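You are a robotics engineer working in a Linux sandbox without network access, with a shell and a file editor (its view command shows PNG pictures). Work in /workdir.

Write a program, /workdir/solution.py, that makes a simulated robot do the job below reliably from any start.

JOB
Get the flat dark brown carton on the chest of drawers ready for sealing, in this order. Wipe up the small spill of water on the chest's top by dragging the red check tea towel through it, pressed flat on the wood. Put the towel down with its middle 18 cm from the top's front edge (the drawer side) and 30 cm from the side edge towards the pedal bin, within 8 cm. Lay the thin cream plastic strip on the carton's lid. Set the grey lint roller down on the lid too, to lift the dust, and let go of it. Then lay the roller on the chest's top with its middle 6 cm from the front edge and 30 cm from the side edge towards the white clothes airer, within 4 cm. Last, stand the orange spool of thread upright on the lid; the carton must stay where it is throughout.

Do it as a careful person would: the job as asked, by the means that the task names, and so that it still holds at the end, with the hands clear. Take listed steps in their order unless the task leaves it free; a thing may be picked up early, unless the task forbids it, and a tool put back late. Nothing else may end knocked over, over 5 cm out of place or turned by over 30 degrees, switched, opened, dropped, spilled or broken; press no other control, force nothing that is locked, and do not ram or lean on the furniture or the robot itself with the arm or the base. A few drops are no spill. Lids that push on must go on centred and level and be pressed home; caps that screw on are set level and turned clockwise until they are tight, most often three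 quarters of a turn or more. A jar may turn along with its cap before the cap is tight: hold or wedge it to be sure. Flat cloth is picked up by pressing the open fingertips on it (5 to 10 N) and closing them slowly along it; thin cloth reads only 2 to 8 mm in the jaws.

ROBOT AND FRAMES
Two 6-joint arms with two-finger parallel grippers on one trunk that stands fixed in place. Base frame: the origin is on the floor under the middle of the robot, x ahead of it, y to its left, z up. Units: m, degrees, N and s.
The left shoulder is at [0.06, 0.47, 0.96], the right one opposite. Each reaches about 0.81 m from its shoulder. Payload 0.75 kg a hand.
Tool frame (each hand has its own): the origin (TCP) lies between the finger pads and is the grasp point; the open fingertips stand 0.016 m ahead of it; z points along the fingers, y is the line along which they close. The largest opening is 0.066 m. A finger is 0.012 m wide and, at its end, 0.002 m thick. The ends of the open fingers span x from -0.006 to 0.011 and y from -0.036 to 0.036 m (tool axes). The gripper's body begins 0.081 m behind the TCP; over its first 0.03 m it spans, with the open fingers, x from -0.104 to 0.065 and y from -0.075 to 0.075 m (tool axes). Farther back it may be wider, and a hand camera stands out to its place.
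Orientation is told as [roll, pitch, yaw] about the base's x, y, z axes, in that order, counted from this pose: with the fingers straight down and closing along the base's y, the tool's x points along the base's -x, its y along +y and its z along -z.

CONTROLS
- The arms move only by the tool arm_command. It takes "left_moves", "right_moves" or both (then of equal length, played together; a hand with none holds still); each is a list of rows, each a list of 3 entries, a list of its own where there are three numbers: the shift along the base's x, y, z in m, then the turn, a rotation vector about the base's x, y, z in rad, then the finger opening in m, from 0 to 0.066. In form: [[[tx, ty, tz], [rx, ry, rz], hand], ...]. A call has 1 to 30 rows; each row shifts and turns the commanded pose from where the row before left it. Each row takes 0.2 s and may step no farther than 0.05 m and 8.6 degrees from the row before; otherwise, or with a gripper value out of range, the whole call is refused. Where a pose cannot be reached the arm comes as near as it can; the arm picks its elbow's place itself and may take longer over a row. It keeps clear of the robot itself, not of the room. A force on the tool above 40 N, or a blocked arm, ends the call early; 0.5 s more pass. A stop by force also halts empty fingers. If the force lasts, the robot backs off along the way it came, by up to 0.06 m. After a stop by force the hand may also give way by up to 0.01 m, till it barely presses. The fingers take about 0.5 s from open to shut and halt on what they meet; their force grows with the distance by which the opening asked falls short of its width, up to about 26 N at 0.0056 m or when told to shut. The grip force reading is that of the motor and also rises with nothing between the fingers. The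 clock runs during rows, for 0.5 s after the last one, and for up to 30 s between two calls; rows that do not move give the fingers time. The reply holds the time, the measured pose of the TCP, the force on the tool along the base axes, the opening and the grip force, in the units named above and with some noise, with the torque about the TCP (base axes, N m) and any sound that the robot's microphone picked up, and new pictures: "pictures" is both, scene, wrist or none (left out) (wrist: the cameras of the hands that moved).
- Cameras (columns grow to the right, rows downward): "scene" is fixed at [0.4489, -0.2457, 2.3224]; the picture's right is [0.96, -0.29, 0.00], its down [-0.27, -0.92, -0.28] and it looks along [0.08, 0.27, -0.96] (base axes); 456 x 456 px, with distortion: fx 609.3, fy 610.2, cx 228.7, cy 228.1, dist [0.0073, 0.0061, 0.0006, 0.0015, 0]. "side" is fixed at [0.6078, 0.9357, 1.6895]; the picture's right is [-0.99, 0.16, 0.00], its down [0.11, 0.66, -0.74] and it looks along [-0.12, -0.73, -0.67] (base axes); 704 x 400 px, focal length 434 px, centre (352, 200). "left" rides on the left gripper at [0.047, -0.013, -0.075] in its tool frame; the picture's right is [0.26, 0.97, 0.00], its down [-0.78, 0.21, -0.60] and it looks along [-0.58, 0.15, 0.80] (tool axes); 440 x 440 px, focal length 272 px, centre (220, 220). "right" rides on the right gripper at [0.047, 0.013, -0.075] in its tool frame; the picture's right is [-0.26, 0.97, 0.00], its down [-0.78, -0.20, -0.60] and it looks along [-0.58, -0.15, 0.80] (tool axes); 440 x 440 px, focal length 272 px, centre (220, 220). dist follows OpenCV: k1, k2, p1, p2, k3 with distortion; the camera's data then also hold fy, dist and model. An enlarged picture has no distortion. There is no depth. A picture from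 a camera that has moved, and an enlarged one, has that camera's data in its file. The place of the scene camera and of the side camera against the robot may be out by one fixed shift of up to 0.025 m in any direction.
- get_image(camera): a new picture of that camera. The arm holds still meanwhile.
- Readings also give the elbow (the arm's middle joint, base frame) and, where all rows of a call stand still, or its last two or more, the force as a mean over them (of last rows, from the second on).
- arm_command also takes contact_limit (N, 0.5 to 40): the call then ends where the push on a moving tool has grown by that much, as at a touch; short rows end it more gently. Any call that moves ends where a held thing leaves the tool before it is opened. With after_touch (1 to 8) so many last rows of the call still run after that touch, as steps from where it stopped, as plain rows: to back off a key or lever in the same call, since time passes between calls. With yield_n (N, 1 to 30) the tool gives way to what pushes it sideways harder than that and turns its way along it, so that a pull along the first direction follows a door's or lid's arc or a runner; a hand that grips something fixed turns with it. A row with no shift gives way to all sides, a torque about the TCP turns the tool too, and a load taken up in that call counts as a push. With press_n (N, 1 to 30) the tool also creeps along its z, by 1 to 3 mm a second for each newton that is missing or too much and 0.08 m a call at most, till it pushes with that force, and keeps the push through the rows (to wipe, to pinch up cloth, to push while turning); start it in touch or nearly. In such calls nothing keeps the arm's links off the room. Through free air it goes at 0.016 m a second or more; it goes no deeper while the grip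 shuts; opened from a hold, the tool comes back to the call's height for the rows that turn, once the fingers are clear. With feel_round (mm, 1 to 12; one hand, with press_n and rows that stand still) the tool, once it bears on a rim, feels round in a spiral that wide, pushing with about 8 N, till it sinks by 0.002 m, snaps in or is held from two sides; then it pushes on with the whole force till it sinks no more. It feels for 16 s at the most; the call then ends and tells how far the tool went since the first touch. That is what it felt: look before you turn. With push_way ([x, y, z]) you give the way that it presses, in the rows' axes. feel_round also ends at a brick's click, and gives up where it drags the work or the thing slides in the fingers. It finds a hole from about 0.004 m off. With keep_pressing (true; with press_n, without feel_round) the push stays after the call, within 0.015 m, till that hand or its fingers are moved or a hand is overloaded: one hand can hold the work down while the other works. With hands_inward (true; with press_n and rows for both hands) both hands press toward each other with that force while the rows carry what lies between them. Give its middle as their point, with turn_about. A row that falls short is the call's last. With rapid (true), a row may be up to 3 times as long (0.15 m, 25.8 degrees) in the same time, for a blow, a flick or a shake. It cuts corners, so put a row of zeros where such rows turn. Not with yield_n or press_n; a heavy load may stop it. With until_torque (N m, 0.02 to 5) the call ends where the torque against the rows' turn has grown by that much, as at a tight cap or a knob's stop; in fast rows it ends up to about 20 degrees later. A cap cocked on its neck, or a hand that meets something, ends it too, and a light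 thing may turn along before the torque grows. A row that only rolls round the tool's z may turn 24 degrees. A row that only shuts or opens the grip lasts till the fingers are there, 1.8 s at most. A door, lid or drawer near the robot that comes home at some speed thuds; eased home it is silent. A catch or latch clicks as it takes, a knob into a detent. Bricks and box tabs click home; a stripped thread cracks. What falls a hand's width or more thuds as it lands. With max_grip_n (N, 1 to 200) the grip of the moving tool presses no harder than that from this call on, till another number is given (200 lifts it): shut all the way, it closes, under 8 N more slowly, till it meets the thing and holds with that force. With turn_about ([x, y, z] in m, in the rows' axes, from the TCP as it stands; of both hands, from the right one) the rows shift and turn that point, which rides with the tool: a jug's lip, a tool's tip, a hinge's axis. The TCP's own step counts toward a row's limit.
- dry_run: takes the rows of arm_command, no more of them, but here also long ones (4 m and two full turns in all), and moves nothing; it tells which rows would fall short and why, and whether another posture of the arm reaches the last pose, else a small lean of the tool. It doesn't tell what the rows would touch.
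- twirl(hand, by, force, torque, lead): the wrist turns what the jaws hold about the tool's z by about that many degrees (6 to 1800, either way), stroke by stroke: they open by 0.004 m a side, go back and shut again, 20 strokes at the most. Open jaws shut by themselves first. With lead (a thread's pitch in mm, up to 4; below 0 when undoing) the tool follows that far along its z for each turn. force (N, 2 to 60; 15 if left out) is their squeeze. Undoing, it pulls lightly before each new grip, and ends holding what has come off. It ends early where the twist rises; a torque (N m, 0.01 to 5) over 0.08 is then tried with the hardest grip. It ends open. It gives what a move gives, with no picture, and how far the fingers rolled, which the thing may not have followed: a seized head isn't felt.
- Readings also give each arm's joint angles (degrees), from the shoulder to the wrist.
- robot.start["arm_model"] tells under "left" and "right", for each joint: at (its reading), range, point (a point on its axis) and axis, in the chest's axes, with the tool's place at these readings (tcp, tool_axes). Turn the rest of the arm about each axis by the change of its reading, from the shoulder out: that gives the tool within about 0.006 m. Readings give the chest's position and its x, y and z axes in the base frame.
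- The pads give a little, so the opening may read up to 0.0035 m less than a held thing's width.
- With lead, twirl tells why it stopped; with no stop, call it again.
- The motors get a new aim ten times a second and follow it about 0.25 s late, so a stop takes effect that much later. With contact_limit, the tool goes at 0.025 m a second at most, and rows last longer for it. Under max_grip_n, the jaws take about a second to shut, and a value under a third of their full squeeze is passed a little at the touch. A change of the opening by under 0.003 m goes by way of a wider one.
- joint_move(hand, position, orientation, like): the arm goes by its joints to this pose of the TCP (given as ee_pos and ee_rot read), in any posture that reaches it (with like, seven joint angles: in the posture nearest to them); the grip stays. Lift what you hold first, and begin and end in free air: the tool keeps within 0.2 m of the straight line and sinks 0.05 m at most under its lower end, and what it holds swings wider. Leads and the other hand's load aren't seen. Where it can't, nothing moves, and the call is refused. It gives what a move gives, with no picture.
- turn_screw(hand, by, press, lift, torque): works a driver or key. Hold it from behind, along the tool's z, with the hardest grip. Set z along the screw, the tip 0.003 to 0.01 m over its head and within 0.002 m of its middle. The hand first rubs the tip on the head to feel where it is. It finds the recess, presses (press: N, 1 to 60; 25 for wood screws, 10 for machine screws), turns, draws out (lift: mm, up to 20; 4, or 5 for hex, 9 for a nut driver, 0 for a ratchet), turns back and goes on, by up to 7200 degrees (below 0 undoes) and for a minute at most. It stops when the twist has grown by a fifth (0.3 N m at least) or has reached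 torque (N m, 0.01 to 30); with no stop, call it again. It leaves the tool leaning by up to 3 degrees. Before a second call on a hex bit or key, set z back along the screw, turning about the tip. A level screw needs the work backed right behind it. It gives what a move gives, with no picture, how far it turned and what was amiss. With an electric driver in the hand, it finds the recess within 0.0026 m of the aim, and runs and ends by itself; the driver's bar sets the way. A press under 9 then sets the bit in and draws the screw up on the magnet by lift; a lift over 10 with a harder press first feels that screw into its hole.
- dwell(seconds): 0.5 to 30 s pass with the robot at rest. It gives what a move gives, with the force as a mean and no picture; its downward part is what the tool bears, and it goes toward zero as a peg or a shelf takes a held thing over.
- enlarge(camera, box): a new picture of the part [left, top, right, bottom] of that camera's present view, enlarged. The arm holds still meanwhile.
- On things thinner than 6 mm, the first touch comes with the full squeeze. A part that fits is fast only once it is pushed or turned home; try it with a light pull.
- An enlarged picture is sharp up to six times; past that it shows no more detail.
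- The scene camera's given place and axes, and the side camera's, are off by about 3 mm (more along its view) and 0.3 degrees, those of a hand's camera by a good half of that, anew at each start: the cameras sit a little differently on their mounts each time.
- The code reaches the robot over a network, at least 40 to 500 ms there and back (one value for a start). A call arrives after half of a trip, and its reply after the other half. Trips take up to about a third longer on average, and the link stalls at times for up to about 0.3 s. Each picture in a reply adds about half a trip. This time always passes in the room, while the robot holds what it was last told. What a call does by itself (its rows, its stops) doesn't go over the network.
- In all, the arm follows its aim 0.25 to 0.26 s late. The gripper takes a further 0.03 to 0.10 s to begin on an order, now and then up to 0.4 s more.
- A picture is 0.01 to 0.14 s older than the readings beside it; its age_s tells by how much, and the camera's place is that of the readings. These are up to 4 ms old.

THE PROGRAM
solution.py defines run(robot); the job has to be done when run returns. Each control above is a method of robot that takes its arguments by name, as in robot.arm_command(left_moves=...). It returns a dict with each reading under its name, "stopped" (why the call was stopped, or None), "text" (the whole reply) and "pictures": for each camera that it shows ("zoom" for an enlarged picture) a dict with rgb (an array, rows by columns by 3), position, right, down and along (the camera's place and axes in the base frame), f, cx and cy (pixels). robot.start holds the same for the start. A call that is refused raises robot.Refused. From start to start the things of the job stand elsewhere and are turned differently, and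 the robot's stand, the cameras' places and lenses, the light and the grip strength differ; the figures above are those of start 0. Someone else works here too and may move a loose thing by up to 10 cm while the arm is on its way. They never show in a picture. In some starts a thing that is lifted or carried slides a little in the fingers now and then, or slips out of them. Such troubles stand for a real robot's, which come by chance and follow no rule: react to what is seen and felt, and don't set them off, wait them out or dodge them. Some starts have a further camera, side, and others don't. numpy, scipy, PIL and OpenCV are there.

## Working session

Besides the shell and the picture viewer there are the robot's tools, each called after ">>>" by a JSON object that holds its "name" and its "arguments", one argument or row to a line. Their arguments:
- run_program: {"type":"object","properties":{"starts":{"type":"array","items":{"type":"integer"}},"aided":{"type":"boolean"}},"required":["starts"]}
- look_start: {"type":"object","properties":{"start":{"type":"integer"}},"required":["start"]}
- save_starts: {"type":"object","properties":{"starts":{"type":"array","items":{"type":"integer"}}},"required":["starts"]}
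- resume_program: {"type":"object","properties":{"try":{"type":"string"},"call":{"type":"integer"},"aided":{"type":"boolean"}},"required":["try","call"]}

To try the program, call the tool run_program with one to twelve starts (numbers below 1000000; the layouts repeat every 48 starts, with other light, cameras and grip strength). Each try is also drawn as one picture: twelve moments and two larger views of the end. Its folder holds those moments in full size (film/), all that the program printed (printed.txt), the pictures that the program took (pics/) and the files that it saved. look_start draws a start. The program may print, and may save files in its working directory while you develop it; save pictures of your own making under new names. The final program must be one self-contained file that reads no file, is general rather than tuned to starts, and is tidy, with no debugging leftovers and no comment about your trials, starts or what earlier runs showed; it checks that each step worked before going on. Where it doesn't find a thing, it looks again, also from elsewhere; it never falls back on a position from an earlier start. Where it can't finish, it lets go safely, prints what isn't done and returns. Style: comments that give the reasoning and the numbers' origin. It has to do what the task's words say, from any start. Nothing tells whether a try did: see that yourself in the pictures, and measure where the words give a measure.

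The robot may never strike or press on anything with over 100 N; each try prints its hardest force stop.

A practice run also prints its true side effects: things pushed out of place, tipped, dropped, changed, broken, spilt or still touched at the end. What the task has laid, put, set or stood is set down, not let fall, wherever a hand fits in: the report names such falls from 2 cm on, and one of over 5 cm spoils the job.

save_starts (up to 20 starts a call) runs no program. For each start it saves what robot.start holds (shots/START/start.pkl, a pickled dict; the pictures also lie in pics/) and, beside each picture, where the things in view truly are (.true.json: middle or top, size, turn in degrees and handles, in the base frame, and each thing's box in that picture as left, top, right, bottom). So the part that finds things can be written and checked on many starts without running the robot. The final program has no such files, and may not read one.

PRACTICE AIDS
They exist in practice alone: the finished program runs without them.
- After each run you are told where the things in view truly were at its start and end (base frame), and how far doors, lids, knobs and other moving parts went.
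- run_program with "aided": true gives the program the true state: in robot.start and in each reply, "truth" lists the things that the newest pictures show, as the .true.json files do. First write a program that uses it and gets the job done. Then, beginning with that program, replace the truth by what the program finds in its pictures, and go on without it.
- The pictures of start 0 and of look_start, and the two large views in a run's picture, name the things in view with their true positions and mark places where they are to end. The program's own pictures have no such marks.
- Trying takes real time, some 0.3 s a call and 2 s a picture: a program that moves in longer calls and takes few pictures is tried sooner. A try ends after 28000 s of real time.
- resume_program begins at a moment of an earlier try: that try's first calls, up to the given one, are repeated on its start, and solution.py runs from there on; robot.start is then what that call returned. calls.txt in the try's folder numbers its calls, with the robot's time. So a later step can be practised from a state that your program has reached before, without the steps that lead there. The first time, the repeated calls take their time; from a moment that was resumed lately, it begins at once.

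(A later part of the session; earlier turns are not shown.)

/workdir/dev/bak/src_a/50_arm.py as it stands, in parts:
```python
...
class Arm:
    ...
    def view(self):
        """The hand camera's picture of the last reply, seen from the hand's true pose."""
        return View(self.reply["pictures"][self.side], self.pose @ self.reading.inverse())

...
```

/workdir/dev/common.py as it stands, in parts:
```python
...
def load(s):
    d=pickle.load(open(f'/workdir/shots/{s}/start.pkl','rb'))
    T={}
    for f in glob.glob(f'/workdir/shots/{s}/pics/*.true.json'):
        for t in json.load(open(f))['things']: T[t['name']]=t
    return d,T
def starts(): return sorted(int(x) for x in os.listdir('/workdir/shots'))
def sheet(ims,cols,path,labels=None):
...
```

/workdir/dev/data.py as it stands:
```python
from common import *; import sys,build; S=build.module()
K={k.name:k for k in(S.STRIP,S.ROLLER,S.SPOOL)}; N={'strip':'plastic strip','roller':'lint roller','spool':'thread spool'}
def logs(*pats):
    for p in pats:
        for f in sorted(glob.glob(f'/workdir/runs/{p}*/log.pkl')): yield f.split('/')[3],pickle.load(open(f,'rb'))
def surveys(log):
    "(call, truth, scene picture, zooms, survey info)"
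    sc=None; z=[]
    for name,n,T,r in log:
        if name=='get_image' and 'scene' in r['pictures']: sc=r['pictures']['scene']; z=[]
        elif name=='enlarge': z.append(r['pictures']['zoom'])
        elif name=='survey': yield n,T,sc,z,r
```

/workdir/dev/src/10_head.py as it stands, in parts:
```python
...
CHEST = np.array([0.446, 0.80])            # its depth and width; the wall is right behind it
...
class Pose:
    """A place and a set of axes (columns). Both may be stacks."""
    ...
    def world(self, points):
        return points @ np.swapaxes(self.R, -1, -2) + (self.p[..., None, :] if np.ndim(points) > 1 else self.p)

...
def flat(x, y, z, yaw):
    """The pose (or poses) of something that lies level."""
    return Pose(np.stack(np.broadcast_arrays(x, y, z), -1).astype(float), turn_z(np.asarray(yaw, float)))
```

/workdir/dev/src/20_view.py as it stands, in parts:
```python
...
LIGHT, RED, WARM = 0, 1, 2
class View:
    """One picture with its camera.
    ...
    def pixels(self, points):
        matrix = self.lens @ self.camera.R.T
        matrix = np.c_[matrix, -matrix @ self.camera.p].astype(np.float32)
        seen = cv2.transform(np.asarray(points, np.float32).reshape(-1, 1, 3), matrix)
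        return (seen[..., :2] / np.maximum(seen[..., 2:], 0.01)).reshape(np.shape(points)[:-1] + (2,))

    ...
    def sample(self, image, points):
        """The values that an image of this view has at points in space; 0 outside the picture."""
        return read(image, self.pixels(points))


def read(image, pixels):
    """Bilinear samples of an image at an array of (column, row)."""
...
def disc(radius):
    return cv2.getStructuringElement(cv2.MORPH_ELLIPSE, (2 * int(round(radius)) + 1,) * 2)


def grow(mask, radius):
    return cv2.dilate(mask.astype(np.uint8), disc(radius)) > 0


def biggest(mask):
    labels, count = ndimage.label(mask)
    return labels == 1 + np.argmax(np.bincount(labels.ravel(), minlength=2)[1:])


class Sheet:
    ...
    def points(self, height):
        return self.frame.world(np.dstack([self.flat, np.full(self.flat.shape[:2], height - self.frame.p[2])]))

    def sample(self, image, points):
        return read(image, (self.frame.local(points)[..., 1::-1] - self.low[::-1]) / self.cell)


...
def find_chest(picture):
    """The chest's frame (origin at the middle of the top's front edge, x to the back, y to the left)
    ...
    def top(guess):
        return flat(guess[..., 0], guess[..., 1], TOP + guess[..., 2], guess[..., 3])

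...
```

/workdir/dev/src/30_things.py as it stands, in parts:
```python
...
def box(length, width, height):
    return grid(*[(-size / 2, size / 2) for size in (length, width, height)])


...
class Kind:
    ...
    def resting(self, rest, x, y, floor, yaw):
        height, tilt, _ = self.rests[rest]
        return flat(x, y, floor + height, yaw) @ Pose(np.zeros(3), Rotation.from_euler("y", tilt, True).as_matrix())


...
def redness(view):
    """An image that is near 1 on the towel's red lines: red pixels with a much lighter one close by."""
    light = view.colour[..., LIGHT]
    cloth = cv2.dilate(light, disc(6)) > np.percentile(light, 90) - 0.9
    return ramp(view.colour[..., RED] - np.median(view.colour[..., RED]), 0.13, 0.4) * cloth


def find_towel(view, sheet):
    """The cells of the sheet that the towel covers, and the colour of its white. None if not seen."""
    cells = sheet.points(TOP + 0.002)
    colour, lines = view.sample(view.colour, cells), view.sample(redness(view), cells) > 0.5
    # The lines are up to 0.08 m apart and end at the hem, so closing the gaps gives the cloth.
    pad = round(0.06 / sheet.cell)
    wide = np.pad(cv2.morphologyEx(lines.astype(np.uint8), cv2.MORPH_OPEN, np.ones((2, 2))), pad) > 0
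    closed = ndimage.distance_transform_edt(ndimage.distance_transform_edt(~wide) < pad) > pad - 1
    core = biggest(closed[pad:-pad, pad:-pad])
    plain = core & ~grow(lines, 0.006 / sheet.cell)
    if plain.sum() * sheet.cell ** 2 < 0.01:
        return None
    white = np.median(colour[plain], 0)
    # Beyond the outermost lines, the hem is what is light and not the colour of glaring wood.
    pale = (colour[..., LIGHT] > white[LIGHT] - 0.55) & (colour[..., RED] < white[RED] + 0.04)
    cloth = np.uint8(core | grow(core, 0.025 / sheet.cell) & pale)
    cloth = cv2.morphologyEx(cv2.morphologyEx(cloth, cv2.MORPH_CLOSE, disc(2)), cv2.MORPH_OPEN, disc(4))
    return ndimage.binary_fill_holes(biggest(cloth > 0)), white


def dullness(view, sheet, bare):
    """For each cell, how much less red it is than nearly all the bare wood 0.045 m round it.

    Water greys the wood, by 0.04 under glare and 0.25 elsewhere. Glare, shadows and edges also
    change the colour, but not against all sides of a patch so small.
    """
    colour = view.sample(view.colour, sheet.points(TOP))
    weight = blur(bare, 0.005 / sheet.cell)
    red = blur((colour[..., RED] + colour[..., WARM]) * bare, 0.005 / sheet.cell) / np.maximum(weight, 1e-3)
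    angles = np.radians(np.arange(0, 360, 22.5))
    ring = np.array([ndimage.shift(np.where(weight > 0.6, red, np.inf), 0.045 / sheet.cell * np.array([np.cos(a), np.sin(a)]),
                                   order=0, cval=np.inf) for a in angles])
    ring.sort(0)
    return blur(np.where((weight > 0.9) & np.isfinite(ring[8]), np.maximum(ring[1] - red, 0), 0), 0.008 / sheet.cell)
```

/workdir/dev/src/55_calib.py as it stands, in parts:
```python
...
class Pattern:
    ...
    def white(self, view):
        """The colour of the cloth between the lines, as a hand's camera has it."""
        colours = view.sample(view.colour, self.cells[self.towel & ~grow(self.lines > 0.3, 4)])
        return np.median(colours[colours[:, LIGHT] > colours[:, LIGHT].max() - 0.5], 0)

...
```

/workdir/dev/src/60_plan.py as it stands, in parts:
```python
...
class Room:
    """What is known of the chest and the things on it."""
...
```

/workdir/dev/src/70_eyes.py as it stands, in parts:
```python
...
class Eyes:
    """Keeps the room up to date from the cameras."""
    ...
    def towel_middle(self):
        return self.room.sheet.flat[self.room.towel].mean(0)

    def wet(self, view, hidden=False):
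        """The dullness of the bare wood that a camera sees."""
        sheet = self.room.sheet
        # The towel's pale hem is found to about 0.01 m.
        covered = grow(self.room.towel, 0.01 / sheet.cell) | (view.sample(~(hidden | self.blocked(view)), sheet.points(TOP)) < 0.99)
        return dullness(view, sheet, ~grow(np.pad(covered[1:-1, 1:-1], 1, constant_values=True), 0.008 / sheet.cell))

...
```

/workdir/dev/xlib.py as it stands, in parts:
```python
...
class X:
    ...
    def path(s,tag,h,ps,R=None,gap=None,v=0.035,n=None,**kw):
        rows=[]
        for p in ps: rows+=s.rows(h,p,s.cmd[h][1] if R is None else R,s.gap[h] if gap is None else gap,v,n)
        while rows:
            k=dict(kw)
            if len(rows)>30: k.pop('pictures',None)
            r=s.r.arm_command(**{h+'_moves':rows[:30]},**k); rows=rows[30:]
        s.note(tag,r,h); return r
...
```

>>> {"name": "save_starts", "arguments": {
  "starts": [211,212,213,214,215,216,217,218,219,220,221,222,223,224,225,226,227,240,241,242]
}}

```text
shots/211: start.pkl, pics/000_scene.true.json, pics/000_right.true.json, pics/000_left.true.json, pics/000_side.true.json
shots/212: start.pkl, pics/000_scene.true.json, pics/000_right.true.json, pics/000_left.true.json, pics/000_side.true.json
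shots/213: start.pkl, pics/000_scene.true.json, pics/000_right.true.json, pics/000_left.true.json, pics/000_side.true.json
shots/214: start.pkl, pics/000_scene.true.json, pics/000_right.true.json, pics/000_left.true.json, pics/000_side.true.json
shots/215: start.pkl, pics/000_scene.true.json, pics/000_right.true.json, pics/000_left.true.json, pics/000_side.true.json
shots/216: start.pkl, pics/000_scene.true.json, pics/000_right.true.json, pics/000_left.true.json, pics/000_side.true.json
shots/217: start.pkl, pics/000_scene.true.json, pics/000_right.true.json, pics/000_left.true.json, pics/000_side.true.json
shots/218: start.pkl, pics/000_scene.true.json, pics/000_right.true.json, pics/000_left.true.json, pics/000_side.true.json
shots/219: start.pkl, pics/000_scene.true.json, pics/000_right.true.json, pics/000_left.true.json, pics/000_side.true.json
shots/220: start.pkl, pics/000_scene.true.json, pics/000_right.true.json, pics/000_left.true.json, pics/000_side.true.json
shots/221: start.pkl, pics/000_scene.true.json, pics/000_right.true.json, pics/000_left.true.json, pics/000_side.true.json
shots/222: start.pkl, pics/000_scene.true.json, pics/000_right.true.json, pics/000_left.true.json, pics/000_side.true.json
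shots/223: start.pkl, pics/000_scene.true.json, pics/000_right.true.json, pics/000_left.true.json, pics/000_side.true.json
shots/224: start.pkl, pics/000_scene.true.json, pics/000_right.true.json, pics/000_left.true.json, pics/000_side.true.json
shots/225: start.pkl, pics/000_scene.true.json, pics/000_right.true.json, pics/000_left.true.json, pics/000_side.true.json
shots/226: start.pkl, pics/000_scene.true.json, pics/000_right.true.json, pics/000_left.true.json, pics/000_side.true.json
shots/227: start.pkl, pics/000_scene.true.json, pics/000_right.true.json, pics/000_left.true.json, pics/000_side.true.json
shots/240: start.pkl, pics/000_scene.true.json, pics/000_right.true.json, pics/000_left.true.json, pics/000_side.true.json
shots/241: start.pkl, pics/000_scene.true.json, pics/000_right.true.json, pics/000_left.true.json, pics/000_side.true.json
shots/242: start.pkl, pics/000_scene.true.json, pics/000_right.true.json, pics/000_left.true.json, pics/000_side.true.json
```

>>> {"name": "save_starts", "arguments": {
  "starts": [243,244,245,246,247,248,249,250,251,252,253,254,255,256,257,258,259,260,261,262]
}}

```text
shots/243: start.pkl, pics/000_scene.true.json, pics/000_right.true.json, pics/000_left.true.json, pics/000_side.true.json
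shots/244: start.pkl, pics/000_scene.true.json, pics/000_right.true.json, pics/000_left.true.json, pics/000_side.true.json
shots/245: start.pkl, pics/000_scene.true.json, pics/000_right.true.json, pics/000_left.true.json, pics/000_side.true.json
shots/246: start.pkl, pics/000_scene.true.json, pics/000_right.true.json, pics/000_left.true.json, pics/000_side.true.json
shots/247: start.pkl, pics/000_scene.true.json, pics/000_right.true.json, pics/000_left.true.json, pics/000_side.true.json
shots/248: start.pkl, pics/000_scene.true.json, pics/000_right.true.json, pics/000_left.true.json, pics/000_side.true.json
shots/249: start.pkl, pics/000_scene.true.json, pics/000_right.true.json, pics/000_left.true.json, pics/000_side.true.json
shots/250: start.pkl, pics/000_scene.true.json, pics/000_right.true.json, pics/000_left.true.json, pics/000_side.true.json
shots/251: start.pkl, pics/000_scene.true.json, pics/000_right.true.json, pics/000_left.true.json, pics/000_side.true.json
shots/252: start.pkl, pics/000_scene.true.json, pics/000_right.true.json, pics/000_left.true.json, pics/000_side.true.json
shots/253: start.pkl, pics/000_scene.true.json, pics/000_right.true.json, pics/000_left.true.json, pics/000_side.true.json
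shots/254: start.pkl, pics/000_scene.true.json, pics/000_right.true.json, pics/000_left.true.json, pics/000_side.true.json
shots/255: start.pkl, pics/000_scene.true.json, pics/000_right.true.json, pics/000_left.true.json, pics/000_side.true.json
shots/256: start.pkl, pics/000_scene.true.json, pics/000_right.true.json, pics/000_left.true.json, pics/000_side.true.json
shots/257: start.pkl, pics/000_scene.true.json, pics/000_right.true.json, pics/000_left.true.json, pics/000_side.true.json
shots/258: start.pkl, pics/000_scene.true.json, pics/000_right.true.json, pics/000_left.true.json, pics/000_side.true.json
shots/259: start.pkl, pics/000_scene.true.json, pics/000_right.true.json, pics/000_left.true.json, pics/000_side.true.json
shots/260: start.pkl, pics/000_scene.true.json, pics/000_right.true.json, pics/000_left.true.json, pics/000_side.true.json
shots/261: start.pkl, pics/000_scene.true.json, pics/000_right.true.json, pics/000_left.true.json, pics/000_side.true.json
shots/262: start.pkl, pics/000_scene.true.json, pics/000_right.true.json, pics/000_left.true.json, pics/000_side.true.json
```

>>> {"name": "save_starts", "arguments": {
  "starts": [263,264,265,266,267,268,269,270,271,272,273,274,275,288,289,290,291,292,293,294]
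}}

```text
shots/263: start.pkl, pics/000_scene.true.json, pics/000_right.true.json, pics/000_left.true.json, pics/000_side.true.json
shots/264: start.pkl, pics/000_scene.true.json, pics/000_right.true.json, pics/000_left.true.json, pics/000_side.true.json
shots/265: start.pkl, pics/000_scene.true.json, pics/000_right.true.json, pics/000_left.true.json, pics/000_side.true.json
shots/266: start.pkl, pics/000_scene.true.json, pics/000_right.true.json, pics/000_left.true.json, pics/000_side.true.json
shots/267: start.pkl, pics/000_scene.true.json, pics/000_right.true.json, pics/000_left.true.json, pics/000_side.true.json
shots/268: start.pkl, pics/000_scene.true.json, pics/000_right.true.json, pics/000_left.true.json, pics/000_side.true.json
shots/269: start.pkl, pics/000_scene.true.json, pics/000_right.true.json, pics/000_left.true.json, pics/000_side.true.json
shots/270: start.pkl, pics/000_scene.true.json, pics/000_right.true.json, pics/000_left.true.json, pics/000_side.true.json
shots/271: start.pkl, pics/000_scene.true.json, pics/000_right.true.json, pics/000_left.true.json, pics/000_side.true.json
shots/272: start.pkl, pics/000_scene.true.json, pics/000_right.true.json, pics/000_left.true.json, pics/000_side.true.json
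shots/273: start.pkl, pics/000_scene.true.json, pics/000_right.true.json, pics/000_left.true.json, pics/000_side.true.json
shots/274: start.pkl, pics/000_scene.true.json, pics/000_right.true.json, pics/000_left.true.json, pics/000_side.true.json
shots/275: start.pkl, pics/000_scene.true.json, pics/000_right.true.json, pics/000_left.true.json, pics/000_side.true.json
shots/288: start.pkl, pics/000_scene.true.json, pics/000_right.true.json, pics/000_left.true.json, pics/000_side.true.json
shots/289: start.pkl, pics/000_scene.true.json, pics/000_right.true.json, pics/000_left.true.json, pics/000_side.true.json
shots/290: start.pkl, pics/000_scene.true.json, pics/000_right.true.json, pics/000_left.true.json, pics/000_side.true.json
shots/291: start.pkl, pics/000_scene.true.json, pics/000_right.true.json, pics/000_left.true.json, pics/000_side.true.json
shots/292: start.pkl, pics/000_scene.true.json, pics/000_right.true.json, pics/000_left.true.json, pics/000_side.true.json
shots/293: start.pkl, pics/000_scene.true.json, pics/000_right.true.json, pics/000_left.true.json, pics/000_side.true.json
shots/294: start.pkl, pics/000_scene.true.json, pics/000_right.true.json, pics/000_left.true.json, pics/000_side.true.json
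```

```bash
cd /workdir; ls runs/*/log.pkl | cut -d/ -f2 | tr '\n' ' '; cat shots/172/pics/000_scene.true.json | head -c 400
```

```text
003_start0 004_start0 004_start20 004_start5 005_start1 005_start29 005_start3 005_start7 006_start11 006_start17 006_start6 006_start9 007_start0 007_start3 008_start3 009_start3 010_start3 011_start7 012_start3 014_start17 014_start21 014_start9 015_start15 015_start20 015_start21 015_start3 015_start4 015_start5 017_start20 018_start20 019_start20 020_start20 021_start20 022_start20 027_start24 028_start61 029_start107 029_start108 029_start110 029_start117 030_start144 030_start147 030_start149 030_start151 030_start155 030_start156 030_start158 030_start161 030_start163 030_start169 030_start172 030_start177 {"time_s": 0.0, "things": [{"name": "red check tea towel", "centre": [0.632, 0.302, 0.951], "corners": [[0.482, 0.523, 0.951], [0.502, 0.079, 0.951], [0.794, 0.069, 0.951], [0.774, 0.513, 0.951]], "top_z": 0.953, "box": [241, 247, 381, 352]}, {"name": "chest of drawers top", "top": [0.573, 0.2, 0.95], "size": [0.788, 0.438], "yaw": -90.0}, {"name": "plastic strip", "centre": [0.375, -0.04, 0.956],
```

```bash
cd /workdir/dev; cat > mkscenes.py <<'EOF'
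"scenes.pkl: scene pictures with truth and the chest's fit"
from data import *; import os
D=pickle.load(open('scenes.pkl','rb')) if os.path.exists('scenes.pkl') else {}
def add(key,pic,T,chest=None,move=None):
    if chest is None:
        f=S.find_chest(pic)
        if f is None: print(key,'NO CHEST'); return
        chest,move=(f[0].p,f[0].R),f[1].p
    D[key]=dict(pic=pic,T=T,chest=chest,move=move)
for s in starts():
    if f's{s}' not in D: d,T=load(s); add(f's{s}',d['pictures']['scene'],T)
for f in sorted(glob.glob('/workdir/runs/0[1-9]*/log.pkl')):
    run=f.split('/')[3].replace('_start','_')
    if any(k.startswith(run+'#') for k in D): continue
    try: log=pickle.load(open(f,'rb'))
    except Exception: continue
    last=None
    for k,(n,T,sc,z,r) in enumerate(surveys(log)):
        if sc is None or 'red check tea towel' not in T or 'move' not in r: continue
        c=np.array(T['red check tea towel']['centre'])
        if last is None or np.linalg.norm(c-last)>0.004: add(f'{run}#{n}',sc,T,r['chest'],r['move'])
        last=c
    if run=='030_172': add(run+'#end',[r for name,n,T,r in log if name=='get_image'][-1]['pictures']['scene'],log[-1][2],r['chest'],r['move'])
pickle.dump(D,open('scenes.pkl','wb')); print(len(D))
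EOF
time python mkscenes.py
cat > sc.py <<'EOF'
from data import *
D=pickle.load(open('/workdir/dev/scenes.pkl','rb'))
def scene(key):
    d=D[key]; room=S.Room(S.Pose(*d['chest'])); v=S.View(d['pic'],S.flat(*d['move'],0))
    T=d['T']; O=np.array(T['chest of drawers top']['top'])-[0.223,0,0]
    return d,room,v,T,O
def rgb(d,room,v,z=0.95): return v.sample(d['pic']['rgb'].astype(np.float32),room.sheet.points(z)).astype(np.uint8)
def draw(im,m,c=(0,255,0)): cv2.drawContours(im,cv2.findContours(np.uint8(m),cv2.RETR_LIST,cv2.CHAIN_APPROX_NONE)[0],-1,c,1); return im
EOF
cat > t_towel.py <<'EOF'
from sc import *
R=[]
for k in D:
    d,room,v,T,O=scene(k); t=S.find_towel(v,room.sheet); r=v.sample(S.redness(v),room.sheet.points(.952))
    if t is None: R.append((9,k,'none')); continue
    e=(room.sheet.flat[t[0]].mean(0)-(np.array(T['red check tea towel']['centre'])-O)[:2])*1000
    R.append((np.linalg.norm(e)/1000,k,f"e{e.round()} area {t[0].sum()*4e-6:.3f} lines {(r[t[0]]>.5).mean():.3f}",t[0].sum()*4e-6,(r[t[0]]>.5).mean()))
R.sort(key=lambda r:-r[0])
for r in R[:25]: print(*r[1:3])
print('median',np.median([r[0] for r in R]))
print('smallest');[print(*r[1:3]) for r in sorted([r for r in R if len(r)>3 and r[1][0]=='s'],key=lambda r:r[3])[:12]]
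print('faint');[print(*r[1:3]) for r in sorted([r for r in R if len(r)>3 and r[1][0]=='s'],key=lambda r:r[4])[:12]]
EOF
python t_towel.py
```

```text
189
030_172#end none
030_172#71 e[18. 83.] area 0.034 lines 0.033
010_3#6 e[11. 30.] area 0.099 lines 0.129
015_3#49 e[14. 25.] area 0.102 lines 0.137
028_61#53 e[11. 25.] area 0.094 lines 0.103
017_20#6 e[14. 23.] area 0.095 lines 0.113
020_20#9 e[15. 23.] area 0.095 lines 0.113
015_20#50 e[ 8. 25.] area 0.096 lines 0.116
030_163#53 e[ 9. 25.] area 0.101 lines 0.122
018_20#6 e[14. 23.] area 0.095 lines 0.113
019_20#6 e[14. 23.] area 0.095 lines 0.114
021_20#9 e[14. 22.] area 0.095 lines 0.113
030_156#72 e[17. 20.] area 0.085 lines 0.127
022_20#9 e[14. 22.] area 0.095 lines 0.113
015_5#67 e[12. 23.] area 0.083 lines 0.120
030_151#72 e[ 5. 24.] area 0.095 lines 0.103
015_4#50 e[15. 20.] area 0.095 lines 0.120
030_147#53 e[12. 21.] area 0.104 lines 0.154
029_107#54 e[10. 22.] area 0.098 lines 0.130
014_9#49 e[13. 18.] area 0.103 lines 0.143
030_161#53 e[12. 16.] area 0.101 lines 0.102
030_172#53 e[ 14. -14.] area 0.074 lines 0.033
030_155#54 e[10. 15.] area 0.097 lines 0.130
015_5#50 e[ 7. 16.] area 0.112 lines 0.129
030_144#53 e[ 7. 15.] area 0.104 lines 0.108
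median 0.005023863144762674
smallest
s172 e[ 4. 10.] area 0.095 lines 0.037
s243 e[ 3. 11.] area 0.095 lines 0.033
s219 e[4. 9.] area 0.111 lines 0.072
s245 e[4. 4.] area 0.116 lines 0.091
s210 e[ 1. 10.] area 0.117 lines 0.096
s249 e[3. 8.] area 0.119 lines 0.098
s35 e[-1.  8.] area 0.120 lines 0.106
s204 e[-2.  7.] area 0.120 lines 0.111
s198 e[-1.  6.] area 0.120 lines 0.099
s11 e[-2.  6.] area 0.120 lines 0.102
s10 e[-1.  4.] area 0.121 lines 0.092
s272 e[-2.  6.] area 0.121 lines 0.099
faint
s243 e[ 3. 11.] area 0.095 lines 0.033
s172 e[ 4. 10.] area 0.095 lines 0.037
s219 e[4. 9.] area 0.111 lines 0.072
s192 e[0. 5.] area 0.121 lines 0.084
s6 e[-2.  6.] area 0.122 lines 0.087
s269 e[-2.  4.] area 0.121 lines 0.087
s241 e[-2.  5.] area 0.121 lines 0.089
s225 e[-0.  7.] area 0.122 lines 0.090
s245 e[4. 4.] area 0.116 lines 0.091
s274 e[-2.  5.] area 0.122 lines 0.091
s10 e[-1.  4.] area 0.121 lines 0.092
s13 e[-1.  5.] area 0.121 lines 0.092
real	0m43.392s
user	0m34.805s
sys	0m6.732s
```

```bash
cd /workdir/dev; cat > t_sat.py <<'EOF'
from sc import *
rows=[]; 
def true_mask(room,T,O):
    c=(np.array(T['red check tea towel']['corners'])-O)[:,:2]; m=np.zeros(room.sheet.flat.shape[:2],np.uint8)
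    return cv2.fillConvexPoly(m,np.round((c-room.sheet.low)/0.002)[:,::-1].astype(np.int32),1)>0
for k in D:
    if k[0]!='s': continue
    d,room,v,T,O=scene(k); m=true_mask(room,T,O); c=v.sample(v.colour,room.sheet.points(.952)); inner=~S.grow(~m,8)
    L=c[inner]; w=np.median(L[L[:,0]>np.percentile(L[:,0],50)],0); wood=np.median(c[10:35,150:250].reshape(-1,3),0)
    med=np.median(v.colour.reshape(-1,3),0)
    rows.append((k,*w,*(np.percentile(L[:,1],[80,90,97])-w[1]),np.percentile(L[:,0],10)-w[0],*(wood-w),med[1]-w[1],np.linalg.norm(v.camera.p-room.top.p)/v.focal*1000))
rows.sort(key=lambda r:r[6])
print('key  whiteL,R,W | line R 80/90/97 | line L | wood L R W | med R | mm/px')
for r in rows[:10]+rows[50:54]+rows[-5:]: print(f'{r[0]:5s}',' '.join(f'{x:5.2f}' for x in r[1:]))
A=np.array([r[1:] for r in rows]); print(A.min(0).round(2),A.max(0).round(2),sep='\n')
ks=[r[0] for r in rows[:6]+rows[-2:]]+['010_3#6','030_156#72','015_5#67','028_61#53']
ims=[]
for k in ks:
    d,room,v,T,O=scene(k); t=S.find_towel(v,room.sheet); im=draw(rgb(d,room,v),t[0]); c=(np.array(T['red check tea towel']['centre'])-O)[:2]
    cv2.circle(im,tuple(int(x) for x in((c-room.sheet.low)/.002)[::-1]),3,(0,0,255),-1); ims.append(im)
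sheet(ims,3,'../v/t.png',ks)
EOF
python t_sat.py
```

```text
key  whiteL,R,W | line R 80/90/97 | line L | wood L R W | med R | mm/px
s243   5.35 -0.08  0.13  0.13  0.19  0.27 -0.43 -1.12  0.08  0.07  0.00  3.95
s172   5.32 -0.03  0.21  0.13  0.20  0.28 -0.43 -0.81  0.11  0.16  0.01  3.88
s219   5.40 -0.07  0.18  0.15  0.23  0.32 -0.51 -0.31  0.07 -0.01  0.00  3.87
s245   5.18 -0.04  0.15  0.17  0.26  0.38 -0.58 -0.80  0.07  0.01  0.01  3.02
s225   5.38 -0.04  0.17  0.17  0.25  0.38 -0.55 -0.87  0.12  0.19  0.01  2.70
s241   5.32 -0.10  0.14  0.17  0.25  0.38 -0.55 -0.64  0.10  0.06  0.01  2.80
s6     5.08 -0.05  0.15  0.17  0.25  0.38 -0.54 -0.87  0.12  0.18  0.01  2.65
s13    5.08 -0.05  0.12  0.17  0.26  0.38 -0.55 -0.96  0.10  0.15  0.01  3.03
s192   5.20 -0.05  0.14  0.17  0.25  0.39 -0.54 -0.78  0.10  0.09  0.02  2.64
s10    5.32 -0.01  0.15  0.18  0.26  0.40 -0.55 -0.49  0.08  0.00  0.01  2.97
s220   5.41 -0.08  0.24  0.20  0.31  0.46 -0.66 -0.88  0.12  0.21  0.01  2.42
s204   5.34 -0.03  0.03  0.20  0.29  0.46 -0.61 -0.68  0.11  0.09  0.01  2.59
s288   5.22 -0.07  0.05  0.19  0.28  0.46 -0.61 -0.62  0.08  0.00  0.01  2.64
s25    5.13 -0.04  0.20  0.19  0.30  0.46 -0.62 -0.92  0.12  0.23  0.01  2.13
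s27    4.93 -0.03  0.09  0.23  0.39  0.59 -0.77 -0.73  0.10  0.05  0.01  2.35
s7     5.28 -0.05  0.13  0.22  0.39  0.59 -0.77 -0.23  0.07 -0.03  0.02  2.20
s265   5.15 -0.01  0.11  0.22  0.38  0.59 -0.75 -0.46  0.09  0.01  0.01  2.31
s224   5.24 -0.05  0.00  0.23  0.39  0.60 -0.77 -0.80  0.12  0.13  0.02  2.18
s199   5.24 -0.06  0.17  0.22  0.40  0.60 -0.80 -0.36  0.08 -0.01  0.01  2.08
[ 4.93 -0.1  -0.11  0.13  0.19  0.27 -0.91 -1.19  0.05 -0.04  0.    2.03]
[ 5.54 -0.    0.3   0.23  0.4   0.6  -0.43 -0.18  0.13  0.34  0.03  3.95]
```

View /workdir/v/t.png

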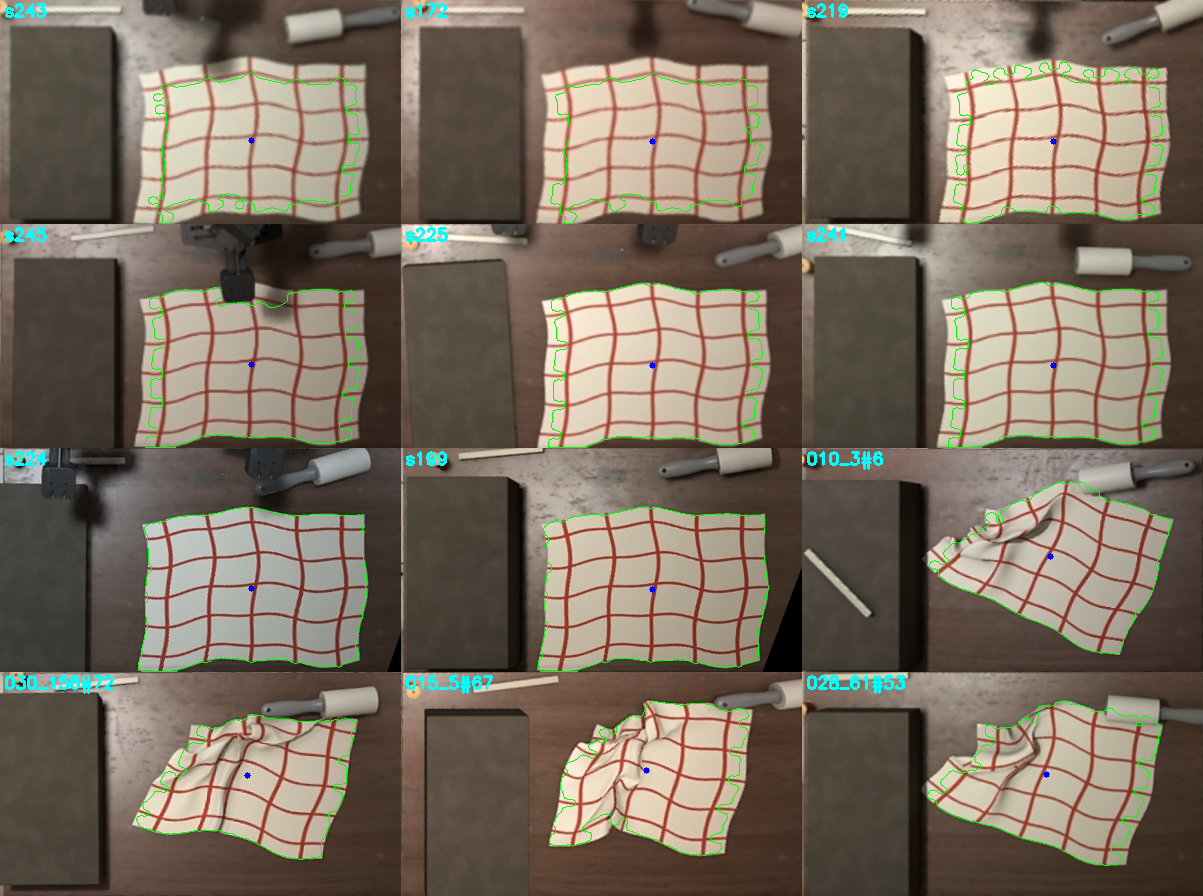

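```bash
cd /workdir/dev; python - <<'EOF'
from data import *
log=pickle.load(open('/workdir/runs/030_start172/log.pkl','rb'))
for name,n,T,r in log[:8]:
    if name in('enlarge','get_image'): p=list(r['pictures'].values())[0]; print(name,p['rgb'].shape,p['f'],p['cx'],p['cy'],p.get('dist'),p['along'])
EOF
python - <<'EOF'
import sys; sys.path.insert(0,'/workdir/dev')
from sc import *
print({D[k]['pic']['rgb'].shape for k in D})
w=[]
for k in D:
    if k[0]!='s': continue
    d,room,v,T,O=scene(k); c=v.pixels(room.top.world(S.box(*S.CHEST,0))); w.append((*c.min(0),*c.max(0),v.shape[0]))
w=np.array(w); print(w.min(0).round(),w.max(0).round()); print(np.percentile(np.maximum(w[:,2]-w[:,0],w[:,3]-w[:,1]),[0,5,25,50,75,100]).round())
EOF
```

```text
get_image (456, 456, 3) 313.3 228.7 228.1 [0.0073 0.0061 0.0006 0.0015 0.    ] [-0.1454 -0.0402 -0.9886]
enlarge (456, 456, 3) 1770.0 -575.1 147.1 None [-0.1454 -0.0402 -0.9886]
enlarge (456, 456, 3) 3863.2 440.0 660.1 None [-0.1454 -0.0402 -0.9886]
enlarge (456, 456, 3) 1832.0 156.0 360.0 None [-0.1454 -0.0402 -0.9886]
enlarge (456, 456, 3) 885.4 -11.9 32.7 None [-0.1454 -0.0402 -0.9886]
get_image (440, 440, 3) 271.6 220.0 220.0 None [ 0.9036 -0.1241 -0.4101]
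{(456, 456, 3)}
[  6. -20. 255. 305. 456.] [170. 204. 491. 518. 456.]
[225. 278. 336. 356. 379. 444.]
```

```bash
cd /workdir/dev; python - <<'EOF'
import re
p='src/30_things.py'; t=open(p).read()
old=t[t.index("    # Beyond the outermost lines, the hem"):t.index("def dullness")]
new='''    # The hems reach up to 0.04 m beyond the outermost lines. They are light and not the colour of glaring
    # wood, apart from the lines that cross them, which the closing fills in.
    pale = (colour[..., LIGHT] > white[LIGHT] - 0.55) & (colour[..., RED] < white[RED] + 0.04)
    cloth = np.uint8(core | grow(core, 0.045 / sheet.cell) & pale)
    cloth = cv2.morphologyEx(cv2.morphologyEx(cloth, cv2.MORPH_CLOSE, disc(5)), cv2.MORPH_OPEN, disc(5))
    return ndimage.binary_fill_holes(biggest(cloth > 0)), white


'''
t=t.replace(old,new); open(p,'w').write(t)
EOF
python t_towel.py | sed -n '1,8p;26,34p'; cat > v_tw.py <<'EOF'
from sc import *
ims=[]; ks=sys.argv[1:]
for k in ks:
    d,room,v,T,O=scene(k); t=S.find_towel(v,room.sheet); im=rgb(d,room,v)
    if t: draw(im,t[0])
    c=(np.array(T['red check tea towel']['centre'])-O)[:2]
    cv2.circle(im,tuple(int(x) for x in((c-room.sheet.low)/.002)[::-1]),3,(0,0,255),-1); ims.append(im)
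sheet(ims,3,'../v/t.png',ks)
EOF
python v_tw.py s243 s172 s219 s7 s199 s265 '030_172#53' '030_172#71' '030_172#end' '030_156#72' '015_5#67' '028_61#53'
```

```text
030_172#end none
030_172#71 e[13. 79.] area 0.060 lines 0.022
017_20#6 e[ 9. 29.] area 0.103 lines 0.106
018_20#6 e[ 8. 28.] area 0.103 lines 0.106
019_20#6 e[ 8. 28.] area 0.103 lines 0.106
020_20#9 e[ 9. 28.] area 0.103 lines 0.106
015_20#50 e[ 3. 29.] area 0.103 lines 0.110
021_20#9 e[ 8. 28.] area 0.103 lines 0.105
median 0.0033166518930845836
smallest
s197 e[ 7. -1.] area 0.128 lines 0.143
s210 e[3. 7.] area 0.128 lines 0.088
s5 e[ 6. -0.] area 0.129 lines 0.120
s245 e[5. 0.] area 0.129 lines 0.082
s223 e[-3. -1.] area 0.129 lines 0.141
s270 e[2. 7.] area 0.129 lines 0.132
s12 e[-0.  4.] area 0.130 lines 0.135
```

View /workdir/v/t.png

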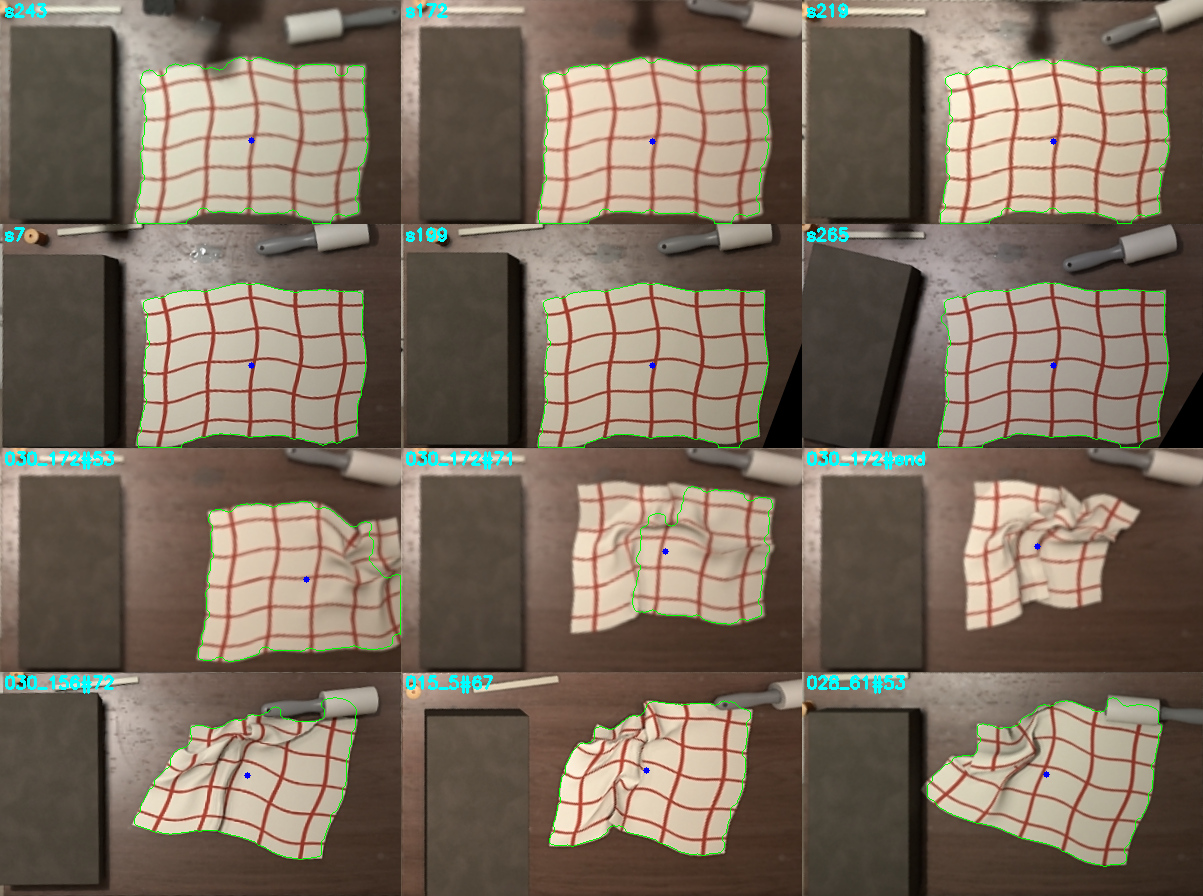

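```bash
cd /workdir/dev; python - <<'EOF'
p='src/30_things.py'; t=open(p).read()
t=t.replace('''    colour, lines = view.sample(view.colour, cells), view.sample(redness(view), cells) > 0.5
''','''    colour, red = view.sample(view.colour, cells), view.sample(redness(view), cells)
    # The lines cover some 5 % of the top. Blur weakens them, so they are measured against the strongest.
    lines = red > max(0.4 * np.percentile(red, 99), 0.15)
''')
open(p,'w').write(t)
EOF
python t_towel.py | sed -n '1,5p;26,30p'
cat > t_spill2.py <<'EOF'
from sc import *
def setup(k,things=True):
    d,room,v,T,O=scene(k); e=S.Eyes(None,None); e.room=room; e.scene=v
    room.towel,e.white=S.find_towel(v,room.sheet); sh=room.chest.p-O
    c=T['brown carton']; room.carton=S.flat(*(c['centre']+sh),c['yaw'])
    for kn,kind in K.items():
        t=T.get(N[kn])
        if t and things: room.things[kind]=kind.resting(0,*(t['centre']+sh)[:2],0.95 if t['centre'][2]<1.02 else 1.025,t['yaw'])
    return d,room,v,e
if __name__=='__main__':
  R=[];P=[]
  for k in D:
    d,room,v,e=setup(k); w=e.wet(v); lab=S.ndimage.label(w>w.max()/2)[0]; patch=lab==lab.flat[np.argmax(w)]; w2=w*~S.grow(patch,15)
    L=v.sample(v.colour,room.sheet.points(.95))[...,0]; ring=S.grow(patch,22)&~S.grow(patch,12)&~room.towel
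    row=(k,*(room.sheet.flat[patch].mean(0)*1000).round(),patch.sum(),w.max(),w2.max(),*(room.sheet.flat.reshape(-1,2)[w2.argmax()]*1000).round(),np.median(L[patch])-np.median(L[ring]))
    (R if room.towel.sum()*4e-6>0.128 and abs(e.towel_middle()[0]-.282)<.012 else P).append(row)
  f=lambda r:print(f'{r[0]:12s} at {r[1]:4.0f} {r[2]:4.0f} n{r[3]:4d} {r[4]:.3f} second {r[5]:.3f} at {r[6]:4.0f} {r[7]:4.0f} dL {r[8]:.2f}')
  print('fresh',len(R)); A=np.array([r[1:] for r in R]); print(np.percentile(A,[0,3,50,97,100],axis=0).round(3))
  for r in sorted(R,key=lambda r:r[4]-r[5])[:14]: f(r)
  print('odd'); [f(r) for r in R if abs(r[1]-np.median(A[:,0]))>25 or abs(r[2]-np.median(A[:,1]))>40]
  print('wiped',len(P)); [f(r) for r in sorted(P,key=lambda r:-r[4])[:14]]
EOF
python -c "
import numpy as np; np.set_printoptions(suppress=True,linewidth=150); import runpy; runpy.run_path('t_spill2.py',run_name='__main__')"
```

```text
017_20#6 e[ 9. 29.] area 0.103 lines 0.106
020_20#9 e[ 9. 28.] area 0.103 lines 0.106
015_20#50 e[ 3. 29.] area 0.103 lines 0.110
018_20#6 e[ 8. 28.] area 0.103 lines 0.106
019_20#6 e[ 8. 28.] area 0.103 lines 0.106
median 0.0033906060468862596
smallest
s210 e[3. 7.] area 0.128 lines 0.088
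s197 e[ 6. -0.] area 0.129 lines 0.142
s5 e[ 6. -0.] area 0.129 lines 0.120
fresh 145
[[  18.    -135.     113.       0.011    0.      18.    -188.      -0.785]
 [  30.      -4.     132.92     0.028    0.001   27.28  -175.36    -0.499]
 [  59.      11.     228.       0.079    0.009   76.     -88.      -0.04 ]
 [  66.36    95.4    258.       0.172    0.129  382.     381.36     0.243]
 [ 103.     160.     262.       0.295    0.163  384.     384.       0.688]]
s245         at   95   69 n 131 0.026 second 0.025 at   24  -20 dL -0.14
s249         at  103  -49 n 190 0.011 second 0.010 at   58  316 dL -0.37
s243         at   77   97 n 193 0.041 second 0.040 at   56   12 dL 0.51
s13          at   59   11 n 226 0.129 second 0.122 at   30  -90 dL -0.27
s3           at   93  -83 n 205 0.045 second 0.037 at   66   18 dL 0.69
s223         at   62    6 n 193 0.029 second 0.020 at  112  -96 dL -0.06
s4           at   18   62 n 121 0.033 second 0.024 at   58    6 dL -0.61
s253         at   62   12 n 251 0.138 second 0.127 at   26  -64 dL 0.21
s260         at   51   55 n 113 0.025 second 0.012 at   60   -8 dL -0.69
s219         at   64   10 n 217 0.037 second 0.024 at   78  120 dL 0.00
s199         at   61    7 n 233 0.028 second 0.014 at  112  -92 dL -0.06
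029_117#6    at   58    9 n 196 0.028 second 0.014 at  110  -98 dL -0.08
s289         at   58   12 n 170 0.032 second 0.015 at   86 -138 dL -0.09
s1           at   57   10 n 189 0.026 second 0.009 at  110 -104 dL -0.09
odd
s0           at   30  122 n 190 0.183 second 0.148 at   60   12 dL -0.17
s3           at   93  -83 n 205 0.045 second 0.037 at   66   18 dL 0.69
s4           at   18   62 n 121 0.033 second 0.024 at   58    6 dL -0.61
s24          at   21   77 n 193 0.130 second 0.078 at   60    6 dL -0.32
s32          at   26   -4 n 219 0.045 second 0.013 at  112  -90 dL -0.70
s35          at   45   82 n 137 0.115 second 0.035 at   62   -4 dL -0.32
s192         at   49   66 n 130 0.079 second 0.009 at   72  184 dL -0.24
s221         at   61 -135 n 155 0.159 second 0.138 at   58   12 dL 0.03
s225         at   26  112 n 239 0.295 second 0.132 at   60   12 dL -0.25
s240         at   31   92 n 175 0.256 second 0.120 at   60    6 dL -0.22
s243         at   77   97 n 193 0.041 second 0.040 at   56   12 dL 0.51
s245         at   95   69 n 131 0.026 second 0.025 at   24  -20 dL -0.14
s249         at  103  -49 n 190 0.011 second 0.010 at   58  316 dL -0.37
s260         at   51   55 n 113 0.025 second 0.012 at   60   -8 dL -0.69
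s262         at   63   70 n 257 0.040 second 0.015 at   74  172 dL -0.12
s264         at   41  129 n 148 0.151 second 0.118 at   62   10 dL -0.24
s288         at   31    7 n 234 0.096 second 0.005 at   64  196 dL -0.79
s293         at   30  160 n 174 0.213 second 0.163 at   58   12 dL -0.24
wiped 44
030_172#53   at   58   10 n 211 0.097 second 0.015 at  112 -134 dL -0.04
030_172#end  at  303  232 n 176 0.026 second 0.026 at  372  368 dL 0.05
017_20#6     at  371  365 n 134 0.026 second 0.013 at   62 -108 dL 0.06
015_15#68    at  373  365 n 133 0.025 second 0.020 at  186  366 dL 0.06
030_169#72   at  384 -183 n 160 0.025 second 0.018 at  372  362 dL 0.10
030_172#71   at  375  363 n 139 0.025 second 0.017 at  202 -134 dL 0.06
030_155#54   at  372  363 n 124 0.025 second 0.020 at  380 -144 dL 0.08
018_20#6     at  370  366 n 138 0.023 second 0.011 at  382  -98 dL 0.06
015_20#50    at  371  361 n 116 0.023 second 0.009 at  384 -100 dL 0.08
021_20#9     at  369  365 n 117 0.023 second 0.013 at   58 -118 dL 0.07
022_20#9     at  369  365 n 117 0.023 second 0.012 at   58 -118 dL 0.07
019_20#6     at  370  366 n 136 0.023 second 0.011 at  382  -98 dL 0.05
030_156#72   at  369  363 n 110 0.022 second 0.011 at  192  358 dL 0.08
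030_144#53   at  372  361 n 105 0.022 second 0.005 at  382  304 dL 0.09
```

```bash
cd /workdir/dev; cat > v_spill.py <<'EOF'
from t_spill2 import *
ims=[]; ks=sys.argv[1:]
for k in ks:
    d,room,v,e=setup(k); w=e.wet(v); im=draw(np.clip(rgb(d,room,v)*1.2,0,255).astype(np.uint8),room.towel)
    ims.append(np.vstack([im[:90],np.dstack([np.clip(w[:90]/w.max()*255,0,255)]*3)]))
sheet(ims,3,'../v/t.png',ks)
EOF
python v_spill.py s3 s243 s249 s221 s245 s223 s219 s199 s289 s13 s253 s192 s262 s288 s32
```

```text
(no output)
```

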